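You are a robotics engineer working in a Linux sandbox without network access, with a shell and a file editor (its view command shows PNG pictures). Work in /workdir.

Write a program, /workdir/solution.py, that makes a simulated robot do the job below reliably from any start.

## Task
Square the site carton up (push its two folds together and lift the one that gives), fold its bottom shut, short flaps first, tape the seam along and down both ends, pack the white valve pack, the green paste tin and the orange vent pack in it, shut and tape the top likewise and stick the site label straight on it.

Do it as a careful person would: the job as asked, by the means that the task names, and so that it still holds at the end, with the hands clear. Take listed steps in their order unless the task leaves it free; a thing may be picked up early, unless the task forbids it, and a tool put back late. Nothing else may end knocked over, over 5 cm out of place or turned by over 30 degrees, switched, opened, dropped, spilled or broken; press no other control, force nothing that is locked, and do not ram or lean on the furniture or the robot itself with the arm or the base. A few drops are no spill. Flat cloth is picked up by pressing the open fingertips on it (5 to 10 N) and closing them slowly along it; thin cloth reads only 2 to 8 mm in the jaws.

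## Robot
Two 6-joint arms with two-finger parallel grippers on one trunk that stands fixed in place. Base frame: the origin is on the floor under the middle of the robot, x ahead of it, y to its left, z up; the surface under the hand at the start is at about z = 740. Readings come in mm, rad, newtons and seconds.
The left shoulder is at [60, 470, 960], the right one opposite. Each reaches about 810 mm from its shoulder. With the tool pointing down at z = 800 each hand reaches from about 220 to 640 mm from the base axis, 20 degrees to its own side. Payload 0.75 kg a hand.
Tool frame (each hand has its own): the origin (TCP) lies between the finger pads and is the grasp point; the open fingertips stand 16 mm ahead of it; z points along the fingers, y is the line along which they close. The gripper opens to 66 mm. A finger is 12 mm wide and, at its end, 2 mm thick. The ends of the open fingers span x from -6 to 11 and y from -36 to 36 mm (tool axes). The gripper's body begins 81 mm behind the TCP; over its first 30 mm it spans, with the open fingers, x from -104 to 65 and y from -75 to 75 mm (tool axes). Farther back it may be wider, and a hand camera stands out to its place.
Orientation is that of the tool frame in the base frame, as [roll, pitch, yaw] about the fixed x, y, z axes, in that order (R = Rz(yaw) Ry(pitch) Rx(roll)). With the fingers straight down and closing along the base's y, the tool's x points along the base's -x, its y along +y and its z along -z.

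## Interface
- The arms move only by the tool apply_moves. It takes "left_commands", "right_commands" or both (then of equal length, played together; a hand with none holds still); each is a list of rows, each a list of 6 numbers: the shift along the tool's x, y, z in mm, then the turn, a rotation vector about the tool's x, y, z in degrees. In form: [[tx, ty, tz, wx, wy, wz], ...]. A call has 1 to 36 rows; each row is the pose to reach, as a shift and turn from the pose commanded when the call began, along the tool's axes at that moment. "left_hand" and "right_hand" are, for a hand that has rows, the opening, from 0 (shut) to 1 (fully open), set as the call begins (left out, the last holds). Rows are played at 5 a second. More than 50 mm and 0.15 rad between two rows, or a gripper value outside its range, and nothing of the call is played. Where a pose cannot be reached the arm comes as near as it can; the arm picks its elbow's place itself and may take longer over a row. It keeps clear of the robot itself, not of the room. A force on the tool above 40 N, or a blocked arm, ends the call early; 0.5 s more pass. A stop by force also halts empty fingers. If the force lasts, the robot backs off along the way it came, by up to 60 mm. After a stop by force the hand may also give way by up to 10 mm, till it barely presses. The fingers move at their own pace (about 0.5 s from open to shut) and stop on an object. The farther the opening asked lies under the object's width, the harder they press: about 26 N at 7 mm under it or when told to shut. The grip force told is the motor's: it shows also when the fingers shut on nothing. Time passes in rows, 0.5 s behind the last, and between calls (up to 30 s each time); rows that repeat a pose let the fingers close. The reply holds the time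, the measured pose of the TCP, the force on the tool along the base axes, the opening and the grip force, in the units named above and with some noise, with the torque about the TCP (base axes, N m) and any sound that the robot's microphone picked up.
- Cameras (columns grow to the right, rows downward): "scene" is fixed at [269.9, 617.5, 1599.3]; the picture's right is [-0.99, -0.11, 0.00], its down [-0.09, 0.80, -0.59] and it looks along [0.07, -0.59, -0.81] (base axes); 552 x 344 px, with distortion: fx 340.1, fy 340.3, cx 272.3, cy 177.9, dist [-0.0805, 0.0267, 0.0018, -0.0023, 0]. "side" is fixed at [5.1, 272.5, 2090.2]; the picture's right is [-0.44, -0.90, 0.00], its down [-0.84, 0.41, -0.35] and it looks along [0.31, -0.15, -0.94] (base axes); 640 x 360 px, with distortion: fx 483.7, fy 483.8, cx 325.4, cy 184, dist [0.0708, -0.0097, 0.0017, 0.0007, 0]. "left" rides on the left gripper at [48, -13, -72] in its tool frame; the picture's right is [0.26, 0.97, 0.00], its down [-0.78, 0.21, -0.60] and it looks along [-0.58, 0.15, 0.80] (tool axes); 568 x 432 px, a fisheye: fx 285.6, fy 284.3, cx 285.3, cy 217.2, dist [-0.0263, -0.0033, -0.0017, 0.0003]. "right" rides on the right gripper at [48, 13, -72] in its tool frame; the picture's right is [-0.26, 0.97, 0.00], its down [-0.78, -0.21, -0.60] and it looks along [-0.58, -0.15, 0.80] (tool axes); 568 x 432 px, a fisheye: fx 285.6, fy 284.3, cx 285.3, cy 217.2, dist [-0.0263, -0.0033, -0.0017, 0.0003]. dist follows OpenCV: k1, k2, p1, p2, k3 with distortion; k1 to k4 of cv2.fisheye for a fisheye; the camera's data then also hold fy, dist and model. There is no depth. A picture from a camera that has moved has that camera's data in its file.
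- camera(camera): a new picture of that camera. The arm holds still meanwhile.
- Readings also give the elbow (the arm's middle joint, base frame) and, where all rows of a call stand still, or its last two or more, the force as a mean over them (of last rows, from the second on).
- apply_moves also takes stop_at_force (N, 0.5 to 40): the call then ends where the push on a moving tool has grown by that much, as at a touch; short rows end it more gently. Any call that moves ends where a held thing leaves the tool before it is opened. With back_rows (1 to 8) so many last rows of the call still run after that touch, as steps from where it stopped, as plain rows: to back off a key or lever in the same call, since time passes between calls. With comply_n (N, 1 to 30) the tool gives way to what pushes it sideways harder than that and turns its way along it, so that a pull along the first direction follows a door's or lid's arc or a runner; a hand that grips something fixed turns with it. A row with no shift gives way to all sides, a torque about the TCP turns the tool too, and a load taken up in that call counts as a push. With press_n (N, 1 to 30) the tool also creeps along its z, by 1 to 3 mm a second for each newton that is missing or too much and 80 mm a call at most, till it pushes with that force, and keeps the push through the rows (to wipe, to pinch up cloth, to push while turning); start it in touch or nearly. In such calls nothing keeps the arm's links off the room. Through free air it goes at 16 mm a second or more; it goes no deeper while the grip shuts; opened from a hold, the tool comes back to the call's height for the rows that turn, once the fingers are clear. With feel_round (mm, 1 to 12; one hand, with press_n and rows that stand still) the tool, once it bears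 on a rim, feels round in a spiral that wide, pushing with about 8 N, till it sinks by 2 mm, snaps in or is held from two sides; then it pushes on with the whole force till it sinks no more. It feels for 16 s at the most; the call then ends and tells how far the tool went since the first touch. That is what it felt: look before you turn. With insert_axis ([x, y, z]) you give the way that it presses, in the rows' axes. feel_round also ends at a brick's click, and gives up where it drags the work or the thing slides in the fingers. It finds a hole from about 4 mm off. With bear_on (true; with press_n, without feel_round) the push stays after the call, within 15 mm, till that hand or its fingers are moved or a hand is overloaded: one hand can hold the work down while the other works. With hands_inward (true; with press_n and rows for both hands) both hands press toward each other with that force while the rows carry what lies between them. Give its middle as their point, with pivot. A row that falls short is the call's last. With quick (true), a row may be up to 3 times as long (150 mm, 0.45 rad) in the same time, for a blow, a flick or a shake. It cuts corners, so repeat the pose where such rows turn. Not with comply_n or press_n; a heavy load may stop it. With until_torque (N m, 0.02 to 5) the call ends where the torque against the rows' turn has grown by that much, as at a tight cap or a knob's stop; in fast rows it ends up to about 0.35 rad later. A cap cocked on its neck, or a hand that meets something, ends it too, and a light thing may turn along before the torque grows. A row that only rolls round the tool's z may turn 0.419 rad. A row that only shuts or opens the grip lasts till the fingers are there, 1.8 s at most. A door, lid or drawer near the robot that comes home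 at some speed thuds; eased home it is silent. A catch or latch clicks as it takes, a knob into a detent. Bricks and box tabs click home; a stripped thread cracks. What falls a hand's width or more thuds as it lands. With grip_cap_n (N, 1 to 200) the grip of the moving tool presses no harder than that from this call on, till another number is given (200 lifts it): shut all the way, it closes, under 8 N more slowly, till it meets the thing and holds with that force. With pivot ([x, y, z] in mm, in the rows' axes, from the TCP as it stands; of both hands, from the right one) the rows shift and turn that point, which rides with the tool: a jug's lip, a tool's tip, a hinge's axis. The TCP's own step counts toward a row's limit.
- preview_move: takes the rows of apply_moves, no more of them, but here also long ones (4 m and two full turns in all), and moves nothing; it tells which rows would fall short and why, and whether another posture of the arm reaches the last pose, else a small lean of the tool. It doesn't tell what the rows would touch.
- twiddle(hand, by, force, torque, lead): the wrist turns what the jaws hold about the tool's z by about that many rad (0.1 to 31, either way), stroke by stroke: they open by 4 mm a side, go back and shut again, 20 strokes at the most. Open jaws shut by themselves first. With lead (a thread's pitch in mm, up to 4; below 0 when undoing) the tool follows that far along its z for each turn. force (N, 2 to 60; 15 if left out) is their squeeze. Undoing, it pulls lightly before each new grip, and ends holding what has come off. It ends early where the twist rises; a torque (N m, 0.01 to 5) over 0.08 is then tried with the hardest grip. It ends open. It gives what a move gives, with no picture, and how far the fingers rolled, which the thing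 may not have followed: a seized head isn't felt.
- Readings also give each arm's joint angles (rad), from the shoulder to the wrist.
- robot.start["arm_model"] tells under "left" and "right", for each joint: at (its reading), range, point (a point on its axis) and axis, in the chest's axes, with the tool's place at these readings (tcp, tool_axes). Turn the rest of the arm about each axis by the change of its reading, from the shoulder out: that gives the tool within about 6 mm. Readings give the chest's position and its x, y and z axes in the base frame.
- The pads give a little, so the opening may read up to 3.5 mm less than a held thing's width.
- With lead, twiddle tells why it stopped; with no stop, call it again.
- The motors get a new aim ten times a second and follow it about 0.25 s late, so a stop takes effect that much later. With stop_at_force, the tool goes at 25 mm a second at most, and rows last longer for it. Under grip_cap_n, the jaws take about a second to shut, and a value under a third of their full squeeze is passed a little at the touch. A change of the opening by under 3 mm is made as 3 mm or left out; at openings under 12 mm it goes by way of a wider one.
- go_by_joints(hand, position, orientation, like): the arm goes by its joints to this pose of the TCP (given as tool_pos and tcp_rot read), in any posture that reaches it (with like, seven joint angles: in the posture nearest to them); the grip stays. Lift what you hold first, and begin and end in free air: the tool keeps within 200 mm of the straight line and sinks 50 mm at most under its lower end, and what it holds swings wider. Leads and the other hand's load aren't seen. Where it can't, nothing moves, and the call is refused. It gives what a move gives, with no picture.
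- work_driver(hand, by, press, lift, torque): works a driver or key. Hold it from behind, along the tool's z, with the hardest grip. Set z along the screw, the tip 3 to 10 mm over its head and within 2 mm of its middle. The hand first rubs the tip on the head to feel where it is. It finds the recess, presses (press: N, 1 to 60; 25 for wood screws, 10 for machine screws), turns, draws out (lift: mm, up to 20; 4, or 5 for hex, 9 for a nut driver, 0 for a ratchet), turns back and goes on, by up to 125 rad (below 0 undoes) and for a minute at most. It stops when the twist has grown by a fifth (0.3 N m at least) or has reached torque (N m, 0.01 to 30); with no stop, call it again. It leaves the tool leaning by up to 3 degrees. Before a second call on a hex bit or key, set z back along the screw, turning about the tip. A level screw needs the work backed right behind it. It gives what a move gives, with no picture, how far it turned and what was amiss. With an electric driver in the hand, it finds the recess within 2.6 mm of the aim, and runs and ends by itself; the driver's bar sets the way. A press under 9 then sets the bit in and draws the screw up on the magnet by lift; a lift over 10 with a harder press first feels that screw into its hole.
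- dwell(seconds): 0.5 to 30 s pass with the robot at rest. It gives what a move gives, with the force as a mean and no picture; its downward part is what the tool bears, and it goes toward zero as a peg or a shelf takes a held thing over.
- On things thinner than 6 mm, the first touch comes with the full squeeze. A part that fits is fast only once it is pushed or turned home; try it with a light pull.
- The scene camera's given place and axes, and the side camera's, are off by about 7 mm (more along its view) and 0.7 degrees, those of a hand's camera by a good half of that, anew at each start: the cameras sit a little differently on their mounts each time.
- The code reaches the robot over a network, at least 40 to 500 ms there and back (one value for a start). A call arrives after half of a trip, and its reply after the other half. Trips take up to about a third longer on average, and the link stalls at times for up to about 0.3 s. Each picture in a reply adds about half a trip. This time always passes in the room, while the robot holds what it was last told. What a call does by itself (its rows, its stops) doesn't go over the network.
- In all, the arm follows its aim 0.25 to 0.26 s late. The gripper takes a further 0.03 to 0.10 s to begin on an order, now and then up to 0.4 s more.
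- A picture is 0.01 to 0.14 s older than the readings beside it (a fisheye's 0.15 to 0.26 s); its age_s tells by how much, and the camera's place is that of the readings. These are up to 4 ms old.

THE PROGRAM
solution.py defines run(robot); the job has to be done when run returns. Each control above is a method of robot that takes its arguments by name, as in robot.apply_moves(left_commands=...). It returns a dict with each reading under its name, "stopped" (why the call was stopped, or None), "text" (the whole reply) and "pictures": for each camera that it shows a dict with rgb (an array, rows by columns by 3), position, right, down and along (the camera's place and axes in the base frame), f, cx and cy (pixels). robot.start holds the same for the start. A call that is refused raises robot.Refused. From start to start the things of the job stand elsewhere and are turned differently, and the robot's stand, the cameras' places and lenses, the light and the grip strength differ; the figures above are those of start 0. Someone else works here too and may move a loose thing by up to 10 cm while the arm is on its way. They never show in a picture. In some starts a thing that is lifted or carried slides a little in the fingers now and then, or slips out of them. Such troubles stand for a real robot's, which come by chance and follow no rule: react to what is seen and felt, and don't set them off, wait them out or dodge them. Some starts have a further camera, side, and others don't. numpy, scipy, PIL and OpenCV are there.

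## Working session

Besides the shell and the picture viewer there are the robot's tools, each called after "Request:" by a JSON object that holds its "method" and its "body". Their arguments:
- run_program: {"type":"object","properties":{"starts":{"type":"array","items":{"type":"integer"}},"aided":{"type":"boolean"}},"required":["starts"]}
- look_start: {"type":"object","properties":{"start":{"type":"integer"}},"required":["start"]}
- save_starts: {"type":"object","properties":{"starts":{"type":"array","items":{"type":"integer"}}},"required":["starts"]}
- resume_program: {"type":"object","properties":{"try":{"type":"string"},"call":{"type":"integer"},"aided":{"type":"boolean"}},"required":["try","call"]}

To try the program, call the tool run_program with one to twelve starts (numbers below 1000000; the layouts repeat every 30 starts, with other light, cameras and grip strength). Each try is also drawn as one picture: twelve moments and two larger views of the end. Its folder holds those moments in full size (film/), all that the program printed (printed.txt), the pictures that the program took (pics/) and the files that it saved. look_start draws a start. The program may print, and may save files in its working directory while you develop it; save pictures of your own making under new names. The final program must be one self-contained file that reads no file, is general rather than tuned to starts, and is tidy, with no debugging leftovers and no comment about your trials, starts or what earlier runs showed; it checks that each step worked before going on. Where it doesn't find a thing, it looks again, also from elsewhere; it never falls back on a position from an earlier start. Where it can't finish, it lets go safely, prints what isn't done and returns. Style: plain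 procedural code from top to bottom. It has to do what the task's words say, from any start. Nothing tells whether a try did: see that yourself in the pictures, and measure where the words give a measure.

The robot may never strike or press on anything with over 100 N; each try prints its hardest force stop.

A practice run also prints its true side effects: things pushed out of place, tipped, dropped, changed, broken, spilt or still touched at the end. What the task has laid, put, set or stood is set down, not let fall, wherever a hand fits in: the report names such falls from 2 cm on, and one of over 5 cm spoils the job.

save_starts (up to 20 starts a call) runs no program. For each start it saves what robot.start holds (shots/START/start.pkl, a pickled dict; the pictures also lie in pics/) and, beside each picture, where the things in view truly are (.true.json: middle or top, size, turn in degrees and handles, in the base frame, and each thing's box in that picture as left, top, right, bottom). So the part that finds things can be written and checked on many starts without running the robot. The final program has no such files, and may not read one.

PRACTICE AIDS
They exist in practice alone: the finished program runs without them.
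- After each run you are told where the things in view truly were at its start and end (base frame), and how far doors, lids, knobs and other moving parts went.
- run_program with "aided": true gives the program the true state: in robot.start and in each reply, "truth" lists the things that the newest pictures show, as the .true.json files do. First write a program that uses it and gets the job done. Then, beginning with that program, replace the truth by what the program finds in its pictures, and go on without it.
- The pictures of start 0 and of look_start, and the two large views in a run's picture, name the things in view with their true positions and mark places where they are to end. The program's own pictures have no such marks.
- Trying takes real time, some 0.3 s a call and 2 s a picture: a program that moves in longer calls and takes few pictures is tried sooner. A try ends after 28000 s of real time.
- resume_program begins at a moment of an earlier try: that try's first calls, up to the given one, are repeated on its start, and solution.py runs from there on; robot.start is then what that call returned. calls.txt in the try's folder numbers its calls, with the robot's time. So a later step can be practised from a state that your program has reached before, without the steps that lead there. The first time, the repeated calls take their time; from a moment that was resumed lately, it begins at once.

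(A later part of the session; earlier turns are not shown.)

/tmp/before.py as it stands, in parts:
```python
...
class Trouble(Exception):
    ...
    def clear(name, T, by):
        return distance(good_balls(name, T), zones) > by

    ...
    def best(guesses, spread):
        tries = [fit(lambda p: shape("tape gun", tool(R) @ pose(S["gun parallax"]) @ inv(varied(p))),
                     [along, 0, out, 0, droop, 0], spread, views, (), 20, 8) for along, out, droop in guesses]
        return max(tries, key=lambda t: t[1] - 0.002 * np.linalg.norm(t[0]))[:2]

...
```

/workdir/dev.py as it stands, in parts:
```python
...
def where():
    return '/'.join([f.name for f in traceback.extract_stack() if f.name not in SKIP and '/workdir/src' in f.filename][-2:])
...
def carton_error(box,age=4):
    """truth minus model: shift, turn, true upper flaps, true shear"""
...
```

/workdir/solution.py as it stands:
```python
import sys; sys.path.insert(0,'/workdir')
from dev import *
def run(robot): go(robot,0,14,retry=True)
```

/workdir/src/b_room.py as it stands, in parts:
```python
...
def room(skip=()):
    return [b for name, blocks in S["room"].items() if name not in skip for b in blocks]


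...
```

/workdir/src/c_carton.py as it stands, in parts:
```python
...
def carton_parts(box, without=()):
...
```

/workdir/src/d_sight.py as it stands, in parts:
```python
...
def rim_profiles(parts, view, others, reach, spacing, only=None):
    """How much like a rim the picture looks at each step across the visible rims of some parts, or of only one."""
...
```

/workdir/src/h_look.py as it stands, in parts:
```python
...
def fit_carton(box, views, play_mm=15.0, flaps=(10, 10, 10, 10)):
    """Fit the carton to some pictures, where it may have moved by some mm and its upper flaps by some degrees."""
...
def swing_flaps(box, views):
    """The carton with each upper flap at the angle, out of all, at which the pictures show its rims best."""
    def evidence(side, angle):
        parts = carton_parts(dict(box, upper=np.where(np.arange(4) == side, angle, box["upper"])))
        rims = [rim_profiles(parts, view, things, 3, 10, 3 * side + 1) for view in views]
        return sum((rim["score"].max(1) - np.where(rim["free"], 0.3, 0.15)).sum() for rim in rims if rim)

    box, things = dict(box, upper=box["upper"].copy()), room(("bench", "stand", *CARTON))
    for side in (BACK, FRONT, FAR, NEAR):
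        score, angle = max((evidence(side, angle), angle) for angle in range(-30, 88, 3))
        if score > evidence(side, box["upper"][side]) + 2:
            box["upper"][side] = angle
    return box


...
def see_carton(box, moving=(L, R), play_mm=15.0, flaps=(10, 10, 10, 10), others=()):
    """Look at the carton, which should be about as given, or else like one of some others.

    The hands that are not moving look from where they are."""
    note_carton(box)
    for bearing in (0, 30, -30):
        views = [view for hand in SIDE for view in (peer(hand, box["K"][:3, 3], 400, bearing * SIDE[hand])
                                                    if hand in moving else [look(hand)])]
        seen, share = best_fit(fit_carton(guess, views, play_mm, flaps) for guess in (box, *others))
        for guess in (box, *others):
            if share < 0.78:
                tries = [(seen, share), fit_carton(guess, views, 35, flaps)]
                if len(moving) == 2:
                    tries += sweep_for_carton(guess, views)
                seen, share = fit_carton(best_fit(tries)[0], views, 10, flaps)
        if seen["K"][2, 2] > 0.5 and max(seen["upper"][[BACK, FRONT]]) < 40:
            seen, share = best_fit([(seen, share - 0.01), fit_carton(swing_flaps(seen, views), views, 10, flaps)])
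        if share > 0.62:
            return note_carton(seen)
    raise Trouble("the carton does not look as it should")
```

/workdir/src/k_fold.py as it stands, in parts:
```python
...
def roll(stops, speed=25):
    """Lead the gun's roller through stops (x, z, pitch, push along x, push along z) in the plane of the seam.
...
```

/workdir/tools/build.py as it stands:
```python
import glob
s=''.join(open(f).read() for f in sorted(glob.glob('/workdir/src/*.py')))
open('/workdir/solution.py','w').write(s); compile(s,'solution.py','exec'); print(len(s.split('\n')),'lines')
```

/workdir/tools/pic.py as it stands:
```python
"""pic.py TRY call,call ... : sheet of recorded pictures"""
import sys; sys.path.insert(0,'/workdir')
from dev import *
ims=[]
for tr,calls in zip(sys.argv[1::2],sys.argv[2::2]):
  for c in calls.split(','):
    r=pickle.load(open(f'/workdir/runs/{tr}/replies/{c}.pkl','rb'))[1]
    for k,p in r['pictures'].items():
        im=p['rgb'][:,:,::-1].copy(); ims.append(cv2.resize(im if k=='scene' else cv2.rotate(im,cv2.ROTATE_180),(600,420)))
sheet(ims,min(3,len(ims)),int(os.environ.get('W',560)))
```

```bash
cd /workdir && cat tools/flaps.py; cat > /tmp/ev.py <<'EOF'
import sys; sys.path.insert(0,'/workdir')
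from dev import *
np.set_printoptions(linewidth=220,precision=1,suppress=True)
for f in sys.argv[1:]:
    box,views,a,k,state,truth,n=pickle.load(open(f,'rb')); S.update(state)
    seen,share=fit_carton(dict(box,upper=np.array([0,0,70,0.])),views,*a,**k); print(f,share,seen['upper'])
    things=room(("bench","stand",*CARTON)); side=NEAR
    for view in views:
        out=[]
        for angle in (-6,-3,0,3,6,30,63,66,69,72,75):
            parts=carton_parts(dict(seen,upper=np.where(np.arange(4)==side,angle,seen['upper'])))
            rim=rim_profiles(parts,view,things,3,10,3*side+1)
            if not rim: out.append('-'); continue
            e=rim['score'].max(1)-np.where(rim['free'],0.3,0.15); tip=rim['local'][:,2]>FLAP/2-0.1; base=rim['local'][:,2]<-FLAP/2+0.1; sd=~tip&~base
            out.append('%d: %.1f/%d %.1f/%d %.1f/%d'%(angle,e[tip].sum(),tip.sum(),e[sd].sum(),sd.sum(),e[base].sum(),base.sum()))
        print(view['name'],' | '.join(out))
EOF
python3 /tmp/ev.py runs/096_start65/fit592.pkl runs/096_start65/fit629.pkl; python3 tools/pic.py 096_start65 592
```

```text
import sys; sys.path.insert(0,'/workdir')
from dev import *
import types
cnt=0;t0=time.time()
for f in sum((sorted(glob.glob(f'runs/{p}*/fit*.pkl')) for p in sys.argv[1:]),[]):
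    box,views,a,k,S0,truth,n=pickle.load(open(f,'rb')); S.clear(); S.update(S0); S['robot']=types.SimpleNamespace(truth=truth,n=n)
    if box['K'][2,2]<0.5: continue
    b,sh=fit_carton(box,views,*a,**k); e=carton_error(b)
    if not e or sh<0.6: continue
    b2=swing_flaps(b,views); b3,sh3=fit_carton(b2,views,10); cnt+=1
    b4=swing_flaps(dict(b,upper=np.array([40.,20,40,20])),views); b4,sh4=fit_carton(swing_flaps(b4,views),views,10)
    er=lambda x:np.nanmax(np.abs(np.minimum(x['upper'],84)-np.minimum(e[2],84)),initial=0)
    if max(er(b),er(b3),er(b4))>7: print(f[5:].replace('_start','s'),'true',e[2].round(),'fit',b['upper'].round(),'%.2f'%sh,'swung',b3['upper'].round(),'%.2f'%sh3,'blind',b4['upper'].round(),'%.2f'%sh4)
print(cnt,time.time()-t0)
runs/096_start65/fit592.pkl 0.7122302158273381 [-1.5  0.3 71.7 -1.1]
left -6: -0.9/17 5.2/16 2.5/15 | -3: -0.2/17 6.6/16 2.5/15 | 0: -0.3/17 6.6/16 2.5/15 | 3: -0.5/12 6.0/16 2.5/15 | 6: 1.2/11 4.3/13 2.5/15 | 30: 0.5/11 0.3/1 2.5/15 | 63: 2.2/13 0.0/0 0.2/1 | 66: 3.7/13 0.0/0 0.2/1 | 69: 3.8/13 0.0/0 0.2/1 | 72: 3.8/13 0.0/0 0.2/1 | 75: 3.8/13 0.0/0 0.2/1
right -6: -0.5/2 1.1/8 0.0/1 | -3: -0.3/1 2.7/8 0.0/1 | 0: -0.3/1 3.2/8 0.0/1 | 3: -0.3/1 3.4/8 0.0/1 | 6: -0.3/1 2.6/5 0.0/1 | 30: -0.1/3 0.0/0 0.8/2 | 63: 2.7/12 0.0/0 0.9/2 | 66: 2.9/11 0.0/0 0.9/2 | 69: 3.1/11 0.0/0 0.9/2 | 72: 3.1/11 0.0/0 0.9/2 | 75: 2.9/10 0.0/0 0.8/2
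runs/096_start65/fit629.pkl 0.6962962962962963 [-1.6 -0.7 71.8 -1.1]
left -6: -0.7/17 3.1/16 2.5/15 | -3: -0.5/17 5.3/16 2.5/15 | 0: -0.1/17 6.6/16 2.5/15 | 3: -0.7/16 6.5/16 2.5/15 | 6: -0.6/16 4.7/13 2.5/15 | 30: 3.0/16 0.3/1 2.4/15 | 63: 3.6/15 0.0/0 2.5/15 | 66: 3.8/15 0.0/0 2.5/15 | 69: 3.8/15 0.0/0 2.5/15 | 72: 3.7/15 0.0/0 2.8/16 | 75: 3.7/15 0.0/0 2.8/16
right -6: -0.5/2 1.0/8 -0.0/1 | -3: -0.5/2 2.9/8 -0.0/1 | 0: -0.5/2 3.3/8 -0.0/1 | 3: -0.6/2 3.6/8 -0.0/1 | 6: -0.3/1 2.6/5 -0.0/1 | 30: -0.1/2 -0.0/1 0.8/2 | 63: 2.8/12 0.0/0 0.8/2 | 66: 3.0/11 0.0/0 0.8/2 | 69: 3.0/12 0.0/0 0.8/2 | 72: 3.1/12 0.0/0 0.8/2 | 75: 3.3/12 0.0/0 0.8/2
```

View /workdir/view/a.png

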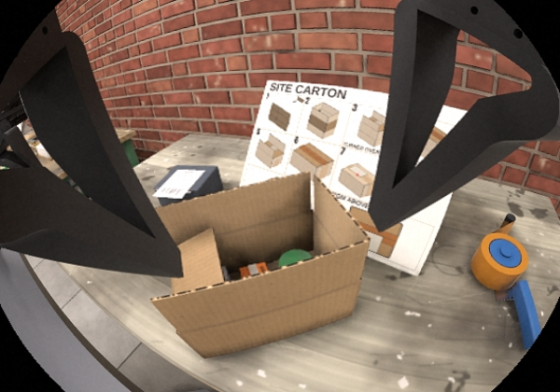

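```bash
cd /workdir && cat > tools/flaps2.py <<'EOF'
import sys; sys.path.insert(0,'/workdir')
from dev import *
import types
def swing2(box, views, w):
    def evidence(side, angle):
        parts = carton_parts(dict(box, upper=np.where(np.arange(4) == side, angle, box["upper"])))
        rims = [rim_profiles(parts, view, things, 3, 10, 3 * side + 1) for view in views]
        return sum((rim["score"].max(1) - np.where(rim["free"], 0.3, 0.15)) @ np.where(rim["local"][:, 2] > FLAP / 2 - 1, 1, w) for rim in rims if rim)
    box, things = dict(box, upper=box["upper"].copy()), room(("bench", "stand", *CARTON))
    for side in (BACK, FRONT, FAR, NEAR):
        score, angle = max((evidence(side, angle), angle) for angle in range(-30, 88, 3))
        if score > evidence(side, box["upper"][side]) + 2:
            box["upper"][side] = angle
    return box
cnt=0;t0=time.time(); W=(1,0.4,0.15); bad=np.zeros((3,len(W)),int)
for f in sum((sorted(glob.glob(f'runs/{p}*/fit*.pkl')) for p in sys.argv[1:]),[]):
    box,views,a,k,S0,truth,n=pickle.load(open(f,'rb')); S.clear(); S.update(S0); S['robot']=types.SimpleNamespace(truth=truth,n=n)
    if box['K'][2,2]<0.5 or max(box['upper'][[1,3]])>40: continue
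    b,sh=fit_carton(box,views,*a,**k); e=carton_error(b)
    if not e or sh<0.6: continue
    cnt+=1; out=''; show=False
    er=lambda x:np.nanmax(np.abs(np.minimum(x['upper'],84)-np.minimum(e[2],84)),initial=0)
    u=b['upper']
    for i,g in enumerate((u,np.array([70-u[0],u[1],70-u[2],u[3]]),np.array([40.,20,40,20]))):
        for j,w in enumerate(W):
            r=swing2(dict(b,upper=g),views,w); r=fit_carton(r,views,10)[0] if er(r)>7 else r
            if er(r)>7: bad[i,j]+=1; out+=f' [{"ok swap blind".split()[i]} w{w} {r["upper"].round().astype(int)}]'
    if out: print(f[5:].replace('_start','s'),'true',e[2].round(),out,flush=True)
print(cnt,time.time()-t0); print(bad)
EOF
(OMP_NUM_THREADS=1 timeout 560 python3 tools/flaps2.py 096_start6 094_start6 > /tmp/f1.txt 2>&1 &  OMP_NUM_THREADS=1 timeout 560 python3 tools/flaps2.py 096_start7 096_start8 094_start7 > /tmp/f2.txt 2>&1; wait); cut -c1-250 /tmp/f1.txt | tail -40;  cut -c1-250 /tmp/f2.txt | tail -40
```

```text
096s62/fit596.pkl true [-0. -1. 67.  1.]  [ok w1 [0 0 3 1]] [swap w1 [0 0 3 1]] [blind w1 [0 0 3 1]]
096s63/fit631.pkl true [-0. -1. 66.  1.]  [swap w1 [0 1 3 0]] [blind w1 [0 1 3 0]]
096s65/fit592.pkl true [ 0. -0. 70.  0.]  [ok w1 [-1  0  1 -1]] [swap w1 [-1  0  1 -1]] [blind w1 [-1  0  1 -1]]
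096s65/fit610.pkl true [ 0. -0. 70.  0.]  [ok w1 [-1 -1  2  1]] [blind w1 [-1 -1  2 -1]]
096s65/fit629.pkl true [ 0. -0. 70.  0.]  [ok w1 [-1  0  2 -1]] [blind w1 [-1 -1  2 -1]]
096s65/fit647.pkl true [68. -0. 69.  0.]  [swap w1 [69 -1  2 -1]] [blind w1 [69 -1  2  0]]
096s67/fit203.pkl true [-0.  0. 72. -1.]  [swap w1 [ 1  0  3 -1]]
096s67/fit732.pkl true [-0.  0.  0.  0.]  [swap w0.15 [-33   0   1   1]]
096s67/fit836.pkl true [-0. -1.  0.  0.]  [swap w0.4 [-29   0   1   1]] [swap w0.15 [-29   0   1   1]] [blind w0.4 [-30   0   1   1]] [blind w0.15 [-30   0   1   1]]
096s67/fit891.pkl true [-0. -1.  0.  0.]  [swap w0.15 [-29  -1   1   1]] [blind w0.4 [-28  -1   1   1]] [blind w0.15 [-28  -1   1   1]]
096s67/fit930.pkl true [-0. -1. 66.  1.]  [swap w1 [1 0 3 1]] [blind w1 [1 0 3 1]]
096s68/fit246.pkl true [-0.  0. 73. -1.]  [swap w1 [ 1  1 18 -2]] [swap w0.4 [ 1  1 18 -2]] [swap w0.15 [ 1  2 18 -2]] [blind w0.4 [ 1  1 18 -2]] [blind w0.15 [ 1  1 18 -2]]
096s68/fit426.pkl true [ 0.  1. -0.  1.]  [blind w0.15 [ 0  2  1 20]]
096s68/fit632.pkl true [ 0.  1. 66.  2.]  [swap w1 [ 0  2 21  1]] [blind w1 [ 0  2 21  1]]
094s69/fit643.pkl true [ 0. -0. 65.  1.]  [blind w1 [ 1  1 48  1]] [blind w0.4 [ 1 -1 49  1]]
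102 485.66920495033264
[[4 0 0]
 [8 2 4]
 [9 4 4]]
096s72/fit582.pkl true [ 0.  0. 65.  1.]  [swap w1 [1 2 3 0]] [blind w1 [1 2 3 0]]
096s72/fit594.pkl true [ 0.  0. 68.  1.]  [swap w1 [1 2 3 0]] [blind w1 [1 2 3 0]]
096s72/fit613.pkl true [66.  0. 68.  1.]  [swap w1 [65  1  3  1]]
096s75/fit664.pkl true [66. -1. 68.  1.]  [swap w1 [65 -1  3  2]]
096s76/fit248.pkl true [ 0.  0. 72. -2.]  [swap w1 [ 1  1  3 -2]]
096s76/fit269.pkl true [72.  0. 72. -2.]  [swap w1 [71  2  3 -2]]
096s76/fit637.pkl true [ 0.  0. 66.  1.]  [swap w1 [1 1 2 0]] [blind w1 [1 1 2 0]]
096s76/fit656.pkl true [65.  0. 66.  1.]  [swap w1 [65  1  2  2]] [blind w1 [65  1  2  2]]
096s77/fit247.pkl true [70. -1. 72. -2.]  [swap w1 [69  0 13 -3]] [blind w1 [69  0 13 -3]]
096s77/fit742.pkl true [ 0. -1. 66.  1.]  [ok w1 [1 0 1 0]] [swap w1 [ 1 -1  1  0]] [blind w1 [ 1 -1  1  0]]
096s79/fit611.pkl true [-0. -1. 63.  1.]  [swap w1 [ 1 -1  2  1]] [blind w1 [ 0 -1  2  1]]
096s79/fit623.pkl true [-0. -1. 68.  1.]  [ok w1 [ 1 -1  2  1]] [swap w1 [ 1 -1  3  1]] [blind w1 [1 0 2 1]]
096s82/fit674.pkl true [ 0. -0. 68.  1.]  [swap w1 [-1  1  3  1]] [blind w1 [-1  1  3  1]]
096s82/fit686.pkl true [ 0. -0. 71.  1.]  [swap w1 [-1  2  3  0]] [blind w1 [-1  2  3  0]]
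096s82/fit705.pkl true [65. -0. 71.  1.]  [swap w1 [64 -1  3  2]]
094s73/fit230.pkl true [-0.  0. 72. -2.]  [ok w1 [ 1  1  5 -3]] [swap w1 [ 1  2  3 -3]] [blind w1 [ 1  1  4 -3]]
094s73/fit248.pkl true [71.  0. 72. -2.]  [swap w1 [71  1  3 -3]]
094s78/fit637.pkl true [66.  1. 68.  1.]  [swap w1 [66  1  3  2]] [blind w1 [66  1  3  2]]
103 487.15288734436035
[[ 3  0  0]
 [18  0  0]
 [12  0  0]]
```

```bash
cd /workdir && python3 - <<'EOF'
p='src/h_look.py'; s=open(p).read()
old='''    """The carton with each upper flap at the angle, out of all, at which the pictures show its rims best."""
'''
new='''    """The carton with each upper flap at the angle, out of all, at which the pictures show its rims best.

    Its side rims count less than its tip, as those of the neighbouring flaps can pass for them."""
'''
assert s.count(old)==1; s=s.replace(old,new)
old='''        return sum((rim["score"].max(1) - np.where(rim["free"], 0.3, 0.15)).sum() for rim in rims if rim)
'''
new='''        return sum((rim["score"].max(1) - np.where(rim["free"], 0.3, 0.15))
                   @ np.where(rim["local"][:, 2] > FLAP / 2 - 1, 1, 0.4) for rim in rims if rim)
'''
assert s.count(old)==1; s=s.replace(old,new)
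old='''    for bearing in (0, 30, -30):
'''
new='''    for bearing in np.roll((0, 30, -30), -(S["mishaps"] // 2)):
'''
assert s.count(old)==1; s=s.replace(old,new)
old='''    The hands that are not moving look from where they are."""'''
new='''    The hands that are not moving look from where they are; after several mishaps, the others begin from another side."""'''
assert s.count(old)==1; s=s.replace(old,new)
open(p,'w').write(s)
EOF
grep -n '"mishaps"' src/*.py; awk '$1>=505 && $1<=575' runs/096_start77/log.txt | cut -c1-230; sed -n 512,526p runs/096_start77/trace.txt | cut -c1-130
```

```text
src/b_room.py:122:    chance = np.random.default_rng(S["mishaps"])
src/h_look.py:124:    for bearing in np.roll((0, 30, -30), -(S["mishaps"] // 2)):
src/j_square.py:165:        if k or S["mishaps"]:
src/k_fold.py:110:    if anew or S["mishaps"]:
src/z_run.py:83:    for S["mishaps"] in range(6):
 511 pack valve pack True [336. 122.] -91 err [ 0.5 -0.7] 0.8
 514 take_good valve pack True [335. 122.] -92 err [ 1.3 -0.8] 0.9
 523 Mishap: the valve pack has caught on the carton
 523    AT pack:45 < attempt:86
 542 place_carton share 0.92 K [ 472. -232.  792.] -65 err [ 0.3 -0.3  0.2] [0.1 0.  0.2] upper [1. 0. 0. 0.] true [ 0. -0. -0.  0.] shear -0/0
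 559 place_carton share 0.87 K [ 474. -275.  792.] -55 err [ 1.3 -0.6  0.9] [ 0.  -0.  -0.1] upper [1. 1. 0. 0.] true [ 0. -0. -0.  0.] shear -0/0
 566 pack valve pack True [333. 126.] -92 err [-0.1 -0.9] 0.3
 569 take_good valve pack True [332. 126.] -92 err [ 0.7 -1.1] 0.5
512 apply_ travel:169  R7 [336. 109. 830.] F[-6. -9.  2.] w65.8 
513 dwell still_there:57  
514 camera still_there:57 right 
515 apply_ take_good:45  R9 [337. 137. 774.] F[ -8. -15.   2.] w65.8 
516 apply_ take_good:47  R8 [337. 138. 774.] F[ 6. 11.  6.] w47.6 
517 apply_ take_good:54  R6 [335. 136. 796.] F[ 9. 17. -8.] w47.6 
518 apply_ travel:169  R16 [ 461.  -97. 1101.] F[10.  8.  1.] w47.6 
519 apply_ travel:169  R11 [ 490. -263.  973.] F[ 9.  4. -3.] w47.6 
520 apply_ pack:38  R1 [ 489. -265.  970.] F[10.  4. -2.] w47.6 
521 apply_ pack:41  R14 [ 498. -259.  835.] F[0. 0. 1.] w47.6 
522 apply_ pack:42  R1 [ 498. -257.  834.] F[-7. -3. -1.] w47.6 
523 apply_ pack:43  R16 [ 479. -225.  825.] F[ 2. -3.  9.] w49.7 
524 camera attempt:91 scene 
525 dwell let_go:42  
526 apply_ let_go:54  L3 [ 354.  524. 1100.] F[ 2.  1. -4.] w64.4 
```

```bash
cd /workdir; python3 tools/build.py && python3 -m py_compile solution.py && awk 'length>125' solution.py | wc -l && wc -l solution.py && python3 -m pyflakes solution.py 2>&1 | head; cp solution.py old/solution_097.py; head -30 solution.py
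```

```text
2733 lines
0
2732 solution.py
python3.13: No module named pyflakes
import re
from itertools import product

import numpy as np
import cv2
from scipy.optimize import least_squares
from scipy.spatial.transform import Rotation

X, Y, Z = np.eye(3)
BENCH = 740.0
L, R = "left", "right"
SIDE = {L: -1, R: 1}
TIP = np.array([3.0, 0, 16])  # the middle between the fingertips, in the tool frame
S = {}  # what the program knows: readings, calibration, the things on the bench


class Trouble(Exception):
    """A step did not work and cannot be made good."""


# ---------------------------------------------------------------- geometry

def unit(v):
    v = np.asarray(v, float)
    return v / np.linalg.norm(v)


def pose(p, rotation=None):
    T = np.eye(4)
    T[:3, 3] = p
```

Request:
{"method": "run_program", "body": {"starts": [90,91,92,93,94,95,96,97,98,99,100,101]}}

```text
start 90: the program ran to its end; ended at 1903 s after 858 calls; force stops 0; side effects: none; picture: runs/097_start90/film.png
truly, at the start (base frame, mm): site carton middle [462.0, -67.0, 742.0], turned -129.0 degrees; white valve pack middle [324.0, 153.0, 759.0], turned -93.0 degrees; site carton inside top [428.0, -39.0, 818.0], turned -129.0 degrees; green paste tin middle [417.0, 369.0, 758.0], turned 136.0 degrees; orange vent pack middle [303.0, 369.0, 756.0], turned 7.0 degrees; site label middle [481.0, 210.0, 815.0], turned -122.0 degrees; site carton front bottom flap middle [393.0, -11.0, 742.0], turned to 0.0 degrees (shut 90.0, open 0.0); site carton left bottom flap middle [419.0, 14.0, 748.0], turned to 0.0 degrees (shut 90.0, open 0.0); site carton back bottom flap middle [299.0, -127.0, 751.0], turned to 0.0 degrees (shut 90.0, open 0.0); label feeder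 middle [503.0, 196.0, 777.0], turned -122.0 degrees; site carton left wall middle [484.0, -40.0, 748.0], turned to 2.0 degrees (shut 90.0, open 0.0); site carton back wall middle [368.0, -184.0, 751.0], turned to 178.0 degrees (shut 90.0, open 0.0); site carton left top flap middle [550.0, -94.0, 748.0], turned to 0.0 degrees (shut 90.0, open 0.0); site carton front top flap middle [531.0, -123.0, 742.0], turned to 0.0 degrees (shut 90.0, open 0.0); site carton back top flap middle [436.0, -240.0, 751.0], turned to 0.0 degrees (shut 90.0, open 0.0)
truly, at the end (base frame, mm): site carton middle [471.0, -97.0, 792.0], turned -42.0 degrees; white valve pack middle [380.0, -102.0, 766.0], turned -131.0 degrees; green paste tin middle [488.0, -177.0, 765.0], turned 105.0 degrees; orange vent pack middle [436.0, -134.0, 759.0], turned 48.0 degrees; site label middle [443.0, -127.0, 845.0], turned -132.0 degrees; blue tape gun middle [435.0, -432.0, 769.0], turned 14.0 degrees; site carton right top flap middle [473.0, -203.0, 839.0], turned to 90.0 degrees (shut 90.0, open 0.0); site carton back top flap middle [392.0, -182.0, 843.0], turned to 90.1 degrees (shut 90.0, open 0.0); site carton back wall middle [367.0, -210.0, 792.0], turned to 89.6 degrees (shut 90.0, open 0.0); site carton right wall middle [501.0, -229.0, 792.0], turned to 90.4 degrees (shut 90.0, open 0.0)
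truly, parts that move: site carton front bottom flap turns from 90 (shut) to 0 (open) degrees: 0 at the start, -8.5 to 90.3 on the way, 90 at the end; site carton left bottom flap turns from 90 (shut) to 0 (open) degrees: 0 at the start, -0.1 to 139.2 on the way, 89.7 at the end; site carton back bottom flap turns from 90 (shut) to 0 (open) degrees: 0 at the start, -0.3 to 90.3 on the way, 90 at the end; site carton left wall turns from 90 (shut) to 0 (open) degrees: 2 at the start, 2 to 135 on the way, 90.4 at the end; site carton back wall turns from 90 (shut) to 0 (open) degrees: 178 at the start, 45 to 178 on the way, 89.6 at the end; site carton left top flap turns from 90 (shut) to 0 (open) degrees: 0 at the start, 0 to 127.8 on the way, 90 at the end; site carton front top flap turns from 90 (shut) to 0 (open) degrees: 0 at the start, -0.5 to 90.3 on the way, 90.3 at the end; site carton back top flap turns from 90 (shut) to 0 (open) degrees: 0 at the start, -1.6 to 90.3 on the way, 90.1 at the end
Tape: 227 mm along the seam, and down the ends 50 mm and 50 mm
Tape: 227 mm along the seam, and down the ends 50 mm and 50 mm
Label: -0.1 degrees askew
The carton is packed, taped and labelled.

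start 91: the program ran to its end; ended at 1758 s after 873 calls; force stops 0; side effects: none; picture: runs/097_start91/film.png
truly, at the start (base frame, mm): site carton middle [291.0, -157.0, 742.0], turned -75.0 degrees; white valve pack middle [283.0, 148.0, 759.0], turned -95.0 degrees; site carton inside top [248.0, -169.0, 818.0], turned -75.0 degrees; green paste tin middle [378.0, 182.0, 758.0], turned 69.0 degrees; orange vent pack middle [307.0, 46.0, 756.0], turned -37.0 degrees; site label middle [499.0, 118.0, 815.0], turned -79.0 degrees; label feeder middle [524.0, 123.0, 777.0], turned -79.0 degrees; site carton left wall middle [282.0, -123.0, 748.0], turned to 2.0 degrees (shut 90.0, open 0.0); site carton left top flap middle [364.0, -101.0, 748.0], turned to 0.0 degrees (shut 90.0, open 0.0); site carton front top flap middle [377.0, -134.0, 742.0], turned to 0.0 degrees (shut 90.0, open 0.0); site carton left bottom flap middle [200.0, -145.0, 748.0], turned to 0.0 degrees (shut 90.0, open 0.0); site carton front bottom flap middle [205.0, -180.0, 742.0], turned to 0.0 degrees (shut 90.0, open 0.0); site carton back wall middle [329.0, -302.0, 751.0], turned to 178.0 degrees (shut 90.0, open 0.0); site carton back top flap middle [415.0, -279.0, 751.0], turned to 0.0 degrees (shut 90.0, open 0.0); site carton back bottom flap middle [244.0, -325.0, 751.0], turned to 0.0 degrees (shut 90.0, open 0.0)
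truly, at the end (base frame, mm): site carton middle [459.0, -97.0, 792.0], turned -41.0 degrees; white valve pack middle [367.0, -100.0, 766.0], turned -123.0 degrees; site carton inside top [408.0, -155.0, 748.0], turned -41.0 degrees; green paste tin middle [476.0, -173.0, 765.0], turned 61.0 degrees; orange vent pack middle [424.0, -132.0, 759.0], turned 52.0 degrees; site label middle [429.0, -131.0, 845.0], turned -131.0 degrees; blue tape gun middle [468.0, -489.0, 769.0], turned 9.0 degrees; site carton back top flap middle [382.0, -183.0, 843.0], turned to 90.1 degrees (shut 90.0, open 0.0); site carton right top flap middle [463.0, -203.0, 839.0], turned to 90.0 degrees (shut 90.0, open 0.0); site carton back wall middle [357.0, -212.0, 792.0], turned to 89.6 degrees (shut 90.0, open 0.0)
truly, parts that move: site carton left wall turns from 90 (shut) to 0 (open) degrees: 2 at the start, 2 to 135 on the way, 90.4 at the end; site carton left top flap turns from 90 (shut) to 0 (open) degrees: 0 at the start, -0.1 to 126.7 on the way, 90 at the end; site carton front top flap turns from 90 (shut) to 0 (open) degrees: 0 at the start, -0.8 to 90.3 on the way, 90.3 at the end; site carton left bottom flap turns from 90 (shut) to 0 (open) degrees: 0 at the start, 0 to 132.4 on the way, 89.7 at the end; site carton front bottom flap turns from 90 (shut) to 0 (open) degrees: 0 at the start, -6.4 to 90.3 on the way, 90 at the end; site carton back wall turns from 90 (shut) to 0 (open) degrees: 178 at the start, 45 to 178 on the way, 89.6 at the end; site carton back top flap turns from 90 (shut) to 0 (open) degrees: 0 at the start, -1.1 to 90.3 on the way, 90.1 at the end; site carton back bottom flap turns from 90 (shut) to 0 (open) degrees: 0 at the start, -0.8 to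 90.3 on the way, 90 at the end
Tape: 227 mm along the seam, and down the ends 50 mm and 50 mm
Mishap: the valve pack has caught on the carton
Tape: 227 mm along the seam, and down the ends 50 mm and 50 mm
Label: -0.1 degrees askew
The carton is packed, taped and labelled.

start 92: the program ran to its end; ended at 1962 s after 836 calls; force stops 0; side effects: none; picture: runs/097_start92/film.png
truly, at the start (base frame, mm): site carton middle [440.0, -182.0, 742.0], turned -64.0 degrees; white valve pack middle [422.0, 49.0, 759.0], turned -157.0 degrees; site carton inside top [400.0, -202.0, 818.0], turned -64.0 degrees; green paste tin middle [297.0, 72.0, 758.0], turned 47.0 degrees; orange vent pack middle [311.0, 218.0, 756.0], turned 43.0 degrees; site label middle [556.0, 100.0, 815.0], turned -59.0 degrees; site carton left bottom flap middle [348.0, -188.0, 748.0], turned to 0.0 degrees (shut 90.0, open 0.0); site carton left wall middle [425.0, -150.0, 748.0], turned to 2.0 degrees (shut 90.0, open 0.0); site carton front bottom flap middle [361.0, -221.0, 742.0], turned to 0.0 degrees (shut 90.0, open 0.0); site carton left top flap middle [501.0, -113.0, 748.0], turned to 0.0 degrees (shut 90.0, open 0.0); site carton front top flap middle [520.0, -142.0, 742.0], turned to 0.0 degrees (shut 90.0, open 0.0); site carton back bottom flap middle [427.0, -356.0, 751.0], turned to 0.0 degrees (shut 90.0, open 0.0); site carton back wall middle [507.0, -316.0, 751.0], turned to 178.0 degrees (shut 90.0, open 0.0); label feeder middle [578.0, 113.0, 777.0], turned -59.0 degrees; site carton back top flap middle [586.0, -277.0, 751.0], turned to 0.0 degrees (shut 90.0, open 0.0); site carton right bottom flap middle [446.0, -385.0, 744.0],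 turned to -0.0 degrees (shut 90.0, open 0.0)
truly, at the end (base frame, mm): site carton middle [466.0, -103.0, 792.0], turned -40.0 degrees; white valve pack middle [378.0, -112.0, 766.0], turned -127.0 degrees; site carton inside top [418.0, -162.0, 748.0], turned -40.0 degrees; green paste tin middle [490.0, -180.0, 765.0], turned 109.0 degrees; orange vent pack middle [434.0, -143.0, 759.0], turned 51.0 degrees; site label middle [439.0, -136.0, 845.0], turned -129.0 degrees; blue tape gun middle [468.0, -558.0, 769.0], turned 28.0 degrees; site carton back top flap middle [392.0, -192.0, 843.0], turned to 90.1 degrees (shut 90.0, open 0.0); site carton right top flap middle [474.0, -209.0, 839.0], turned to 90.0 degrees (shut 90.0, open 0.0); site carton back wall middle [368.0, -221.0, 792.0], turned to 89.6 degrees (shut 90.0, open 0.0)
truly, parts that move: site carton left bottom flap turns from 90 (shut) to 0 (open) degrees: 0 at the start, -0.5 to 136.3 on the way, 89.7 at the end; site carton left wall turns from 90 (shut) to 0 (open) degrees: 2 at the start, 2 to 135 on the way, 90.4 at the end; site carton front bottom flap turns from 90 (shut) to 0 (open) degrees: 0 at the start, -5.6 to 90.3 on the way, 90 at the end; site carton left top flap turns from 90 (shut) to 0 (open) degrees: 0 at the start, 0 to 126.7 on the way, 90 at the end; site carton front top flap turns from 90 (shut) to 0 (open) degrees: 0 at the start, -1.5 to 90.3 on the way, 90.3 at the end; site carton back bottom flap turns from 90 (shut) to 0 (open) degrees: 0 at the start, -0.7 to 90.3 on the way, 90 at the end; site carton back wall turns from 90 (shut) to 0 (open) degrees: 178 at the start, 45 to 178 on the way, 89.6 at the end; site carton back top flap turns from 90 (shut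) to 0 (open) degrees: 0 at the start, -1 to 90.3 on the way, 90.1 at the end
Tape: 227 mm along the seam, and down the ends 50 mm and 50 mm
Tape: 227 mm along the seam, and down the ends 50 mm and 50 mm
Label: 0.6 degrees askew
The carton is packed, taped and labelled.

start 93: the program ran to its end; ended at 1834 s after 877 calls; force stops 0; side effects: none; picture: runs/097_start93/film.png
truly, at the start (base frame, mm): site carton middle [415.0, 25.0, 742.0], turned -90.0 degrees; white valve pack middle [358.0, 182.0, 759.0], turned 168.0 degrees; site carton inside top [370.0, 25.0, 818.0], turned -90.0 degrees; green paste tin middle [583.0, 135.0, 758.0], turned -13.0 degrees; orange vent pack middle [320.0, 335.0, 756.0], turned 154.0 degrees; site label middle [530.0, 250.0, 815.0], turned -90.0 degrees; site carton front bottom flap middle [326.0, 25.0, 742.0], turned to 0.0 degrees (shut 90.0, open 0.0); site carton left bottom flap middle [330.0, 60.0, 748.0], turned to 0.0 degrees (shut 90.0, open 0.0); site carton back bottom flap middle [326.0, -125.0, 751.0], turned to 0.0 degrees (shut 90.0, open 0.0); site carton left wall middle [415.0, 60.0, 748.0], turned to 2.0 degrees (shut 90.0, open 0.0); site carton back wall middle [415.0, -125.0, 751.0], turned to 178.0 degrees (shut 90.0, open 0.0); site carton front top flap middle [504.0, 25.0, 742.0], turned to 0.0 degrees (shut 90.0, open 0.0); site carton left top flap middle [500.0, 60.0, 748.0], turned to 0.0 degrees (shut 90.0, open 0.0); site carton back top flap middle [504.0, -125.0, 751.0], turned to 0.0 degrees (shut 90.0, open 0.0); label feeder middle [556.0, 250.0, 777.0], turned -90.0 degrees; blue tape gun middle [419.0, -381.0, 769.0], turned 10.0 degrees
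truly, at the end (base frame, mm): site carton middle [468.0, -99.0, 792.0], turned -43.0 degrees; white valve pack middle [377.0, -99.0, 766.0], turned 47.0 degrees; green paste tin middle [485.0, -175.0, 765.0], turned -78.0 degrees; orange vent pack middle [430.0, -136.0, 759.0], turned 47.0 degrees; site label middle [434.0, -130.0, 845.0], turned -133.0 degrees; blue tape gun middle [423.0, -379.0, 769.0], turned 22.0 degrees; site carton right top flap middle [469.0, -204.0, 839.0], turned to 89.9 degrees (shut 90.0, open 0.0); site carton back top flap middle [387.0, -181.0, 843.0], turned to 90.1 degrees (shut 90.0, open 0.0); site carton back wall middle [361.0, -209.0, 792.0], turned to 88.7 degrees (shut 90.0, open 0.0)
truly, parts that move: site carton front bottom flap turns from 90 (shut) to 0 (open) degrees: 0 at the start, -7.2 to 90.3 on the way, 90 at the end; site carton left bottom flap turns from 90 (shut) to 0 (open) degrees: 0 at the start, 0 to 137.8 on the way, 89.7 at the end; site carton back bottom flap turns from 90 (shut) to 0 (open) degrees: 0 at the start, -0.4 to 90.3 on the way, 90 at the end; site carton left wall turns from 90 (shut) to 0 (open) degrees: 2 at the start, 2 to 135 on the way, 91.3 at the end; site carton back wall turns from 90 (shut) to 0 (open) degrees: 178 at the start, 45 to 178 on the way, 88.7 at the end; site carton front top flap turns from 90 (shut) to 0 (open) degrees: 0 at the start, -2.1 to 90.3 on the way, 90.3 at the end; site carton left top flap turns from 90 (shut) to 0 (open) degrees: 0 at the start, 0 to 127.1 on the way, 89.9 at the end; site carton back top flap turns from 90 (shut) to 0 (open) degrees: 0 at the start, -1.7 to 90.3 on the way, 90.1 at the end
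Tape: 227 mm along the seam, and down the ends 50 mm and 50 mm
Tape: 227 mm along the seam, and down the ends 50 mm and 50 mm
Label: 0.5 degrees askew
The carton is packed, taped and labelled.

start 94: the program ran to its end; ended at 1758 s after 876 calls; force stops 0; side effects: none; picture: runs/097_start94/film.png
truly, at the start (base frame, mm): site carton middle [415.0, -75.0, 742.0], turned -90.0 degrees; white valve pack middle [558.0, 272.0, 759.0], turned -89.0 degrees; site carton inside top [370.0, -75.0, 818.0], turned -90.0 degrees; green paste tin middle [315.0, 92.0, 758.0], turned 2.0 degrees; orange vent pack middle [402.0, 265.0, 756.0], turned -163.0 degrees; site label middle [530.0, 150.0, 815.0], turned -90.0 degrees; site carton left bottom flap middle [330.0, -40.0, 748.0], turned to 0.0 degrees (shut 90.0, open 0.0); site carton front bottom flap middle [326.0, -75.0, 742.0], turned to 0.0 degrees (shut 90.0, open 0.0); site carton left wall middle [415.0, -40.0, 748.0], turned to 2.0 degrees (shut 90.0, open 0.0); site carton back bottom flap middle [326.0, -225.0, 751.0], turned to 0.0 degrees (shut 90.0, open 0.0); site carton left top flap middle [500.0, -40.0, 748.0], turned to 0.0 degrees (shut 90.0, open 0.0); site carton back wall middle [415.0, -225.0, 751.0], turned to 178.0 degrees (shut 90.0, open 0.0); site carton front top flap middle [504.0, -75.0, 742.0], turned to 0.0 degrees (shut 90.0, open 0.0); site carton right bottom flap middle [330.0, -260.0, 744.0], turned to -0.0 degrees (shut 90.0, open 0.0); site carton right wall middle [415.0, -260.0, 744.0], turned to 2.0 degrees (shut 90.0, open 0.0); site carton back top flap middle [504.0, -225.0, 751.0], turned to 0.0 degrees (shut 90.0, open 0.0)
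truly, at the end (base frame, mm): site carton middle [468.0, -100.0, 792.0], turned -42.0 degrees; white valve pack middle [379.0, -106.0, 766.0], turned -129.0 degrees; green paste tin middle [489.0, -176.0, 765.0], turned -20.0 degrees; orange vent pack middle [434.0, -137.0, 759.0], turned -131.0 degrees; site label middle [435.0, -130.0, 845.0], turned -132.0 degrees; blue tape gun middle [443.0, -481.0, 769.0], turned 10.0 degrees; site carton back top flap middle [390.0, -184.0, 843.0], turned to 90.1 degrees (shut 90.0, open 0.0); site carton right top flap middle [472.0, -205.0, 839.0], turned to 90.0 degrees (shut 90.0, open 0.0); site carton back wall middle [364.0, -213.0, 792.0], turned to 89.2 degrees (shut 90.0, open 0.0)
truly, parts that move: site carton left bottom flap turns from 90 (shut) to 0 (open) degrees: 0 at the start, 0 to 139 on the way, 89.7 at the end; site carton front bottom flap turns from 90 (shut) to 0 (open) degrees: 0 at the start, -4.8 to 90.3 on the way, 90 at the end; site carton left wall turns from 90 (shut) to 0 (open) degrees: 2 at the start, 2 to 134.6 on the way, 90.8 at the end; site carton back bottom flap turns from 90 (shut) to 0 (open) degrees: 0 at the start, -0.3 to 90.3 on the way, 90 at the end; site carton left top flap turns from 90 (shut) to 0 (open) degrees: 0 at the start, 0 to 127.7 on the way, 90 at the end; site carton back wall turns from 90 (shut) to 0 (open) degrees: 178 at the start, 45.4 to 178 on the way, 89.2 at the end; site carton front top flap turns from 90 (shut) to 0 (open) degrees: 0 at the start, -1 to 90.3 on the way, 90.3 at the end; site carton right bottom flap turns from 90 (shut) to 0 (open) degrees: -0 at the start, -0 to 139.5 on the way, 89.7 at the end
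Mishap: the paste tin is no longer where it was
Tape: 227 mm along the seam, and down the ends 50 mm and 50 mm
Tape: 227 mm along the seam, and down the ends 50 mm and 50 mm
Label: 0.1 degrees askew
The carton is packed, taped and labelled.

start 95: the program ran to its end; ended at 1769 s after 886 calls; force stops 0; side effects: none; picture: runs/097_start95/film.png
truly, at the start (base frame, mm): site carton middle [423.0, -116.0, 742.0], turned -94.0 degrees; white valve pack middle [445.0, 146.0, 759.0], turned 69.0 degrees; site carton inside top [378.0, -113.0, 818.0], turned -94.0 degrees; green paste tin middle [532.0, 293.0, 758.0], turned 38.0 degrees; orange vent pack middle [309.0, 281.0, 756.0], turned -130.0 degrees; site label middle [562.0, 133.0, 815.0], turned -76.0 degrees; site carton left bottom flap middle [340.0, -75.0, 748.0], turned to 0.0 degrees (shut 90.0, open 0.0); site carton front bottom flap middle [334.0, -110.0, 742.0], turned to 0.0 degrees (shut 90.0, open 0.0); site carton left wall middle [425.0, -81.0, 748.0], turned to 2.0 degrees (shut 90.0, open 0.0); site carton back bottom flap middle [325.0, -260.0, 751.0], turned to 0.0 degrees (shut 90.0, open 0.0); site carton back wall middle [414.0, -265.0, 751.0], turned to 178.0 degrees (shut 90.0, open 0.0); site carton left top flap middle [510.0, -86.0, 748.0], turned to 0.0 degrees (shut 90.0, open 0.0); site carton front top flap middle [512.0, -121.0, 742.0], turned to 0.0 degrees (shut 90.0, open 0.0); site carton back top flap middle [502.0, -271.0, 751.0], turned to 0.0 degrees (shut 90.0, open 0.0); label feeder middle [588.0, 139.0, 777.0], turned -76.0 degrees; carton leaflet middle [677.0, -189.0, 873.0], turned -102.0 degrees
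truly, at the end (base frame, mm): site carton middle [464.0, -99.0, 792.0], turned -41.0 degrees; white valve pack middle [374.0, -102.0, 766.0], turned 50.0 degrees; green paste tin middle [481.0, -178.0, 765.0], turned 28.0 degrees; orange vent pack middle [427.0, -138.0, 759.0], turned -132.0 degrees; site label middle [433.0, -131.0, 845.0], turned -132.0 degrees; blue tape gun middle [503.0, -513.0, 769.0], turned -1.0 degrees; site carton back top flap middle [386.0, -184.0, 843.0], turned to 90.2 degrees (shut 90.0, open 0.0); site carton right top flap middle [468.0, -204.0, 839.0], turned to 90.0 degrees (shut 90.0, open 0.0); site carton back wall middle [360.0, -213.0, 792.0], turned to 89.3 degrees (shut 90.0, open 0.0)
truly, parts that move: site carton left bottom flap turns from 90 (shut) to 0 (open) degrees: 0 at the start, 0 to 133.5 on the way, 89.7 at the end; site carton front bottom flap turns from 90 (shut) to 0 (open) degrees: 0 at the start, -5.5 to 90.3 on the way, 90 at the end; site carton left wall turns from 90 (shut) to 0 (open) degrees: 2 at the start, 2 to 135 on the way, 90.7 at the end; site carton back bottom flap turns from 90 (shut) to 0 (open) degrees: 0 at the start, -0.8 to 90.3 on the way, 90 at the end; site carton back wall turns from 90 (shut) to 0 (open) degrees: 178 at the start, 45 to 178 on the way, 89.3 at the end; site carton left top flap turns from 90 (shut) to 0 (open) degrees: 0 at the start, 0 to 127.6 on the way, 90 at the end; site carton front top flap turns from 90 (shut) to 0 (open) degrees: 0 at the start, -0.4 to 90.3 on the way, 90.3 at the end; site carton back top flap turns from 90 (shut) to 0 (open) degrees: 0 at the start, -1.7 to 90.3 on the way, 90.2 at the end
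Tape: 227 mm along the seam, and down the ends 50 mm and 50 mm
Mishap: stopped in row 7 (left hand): the held thing left the tool; the commanded pose is now the measured one
Tape: 227 mm along the seam, and down the ends 50 mm and 50 mm
Label: -0.1 degrees askew
The carton is packed, taped and labelled.

start 96: the program ran to its end; ended at 1862 s after 841 calls; force stops 0; side effects: none; picture: runs/097_start96/film.png
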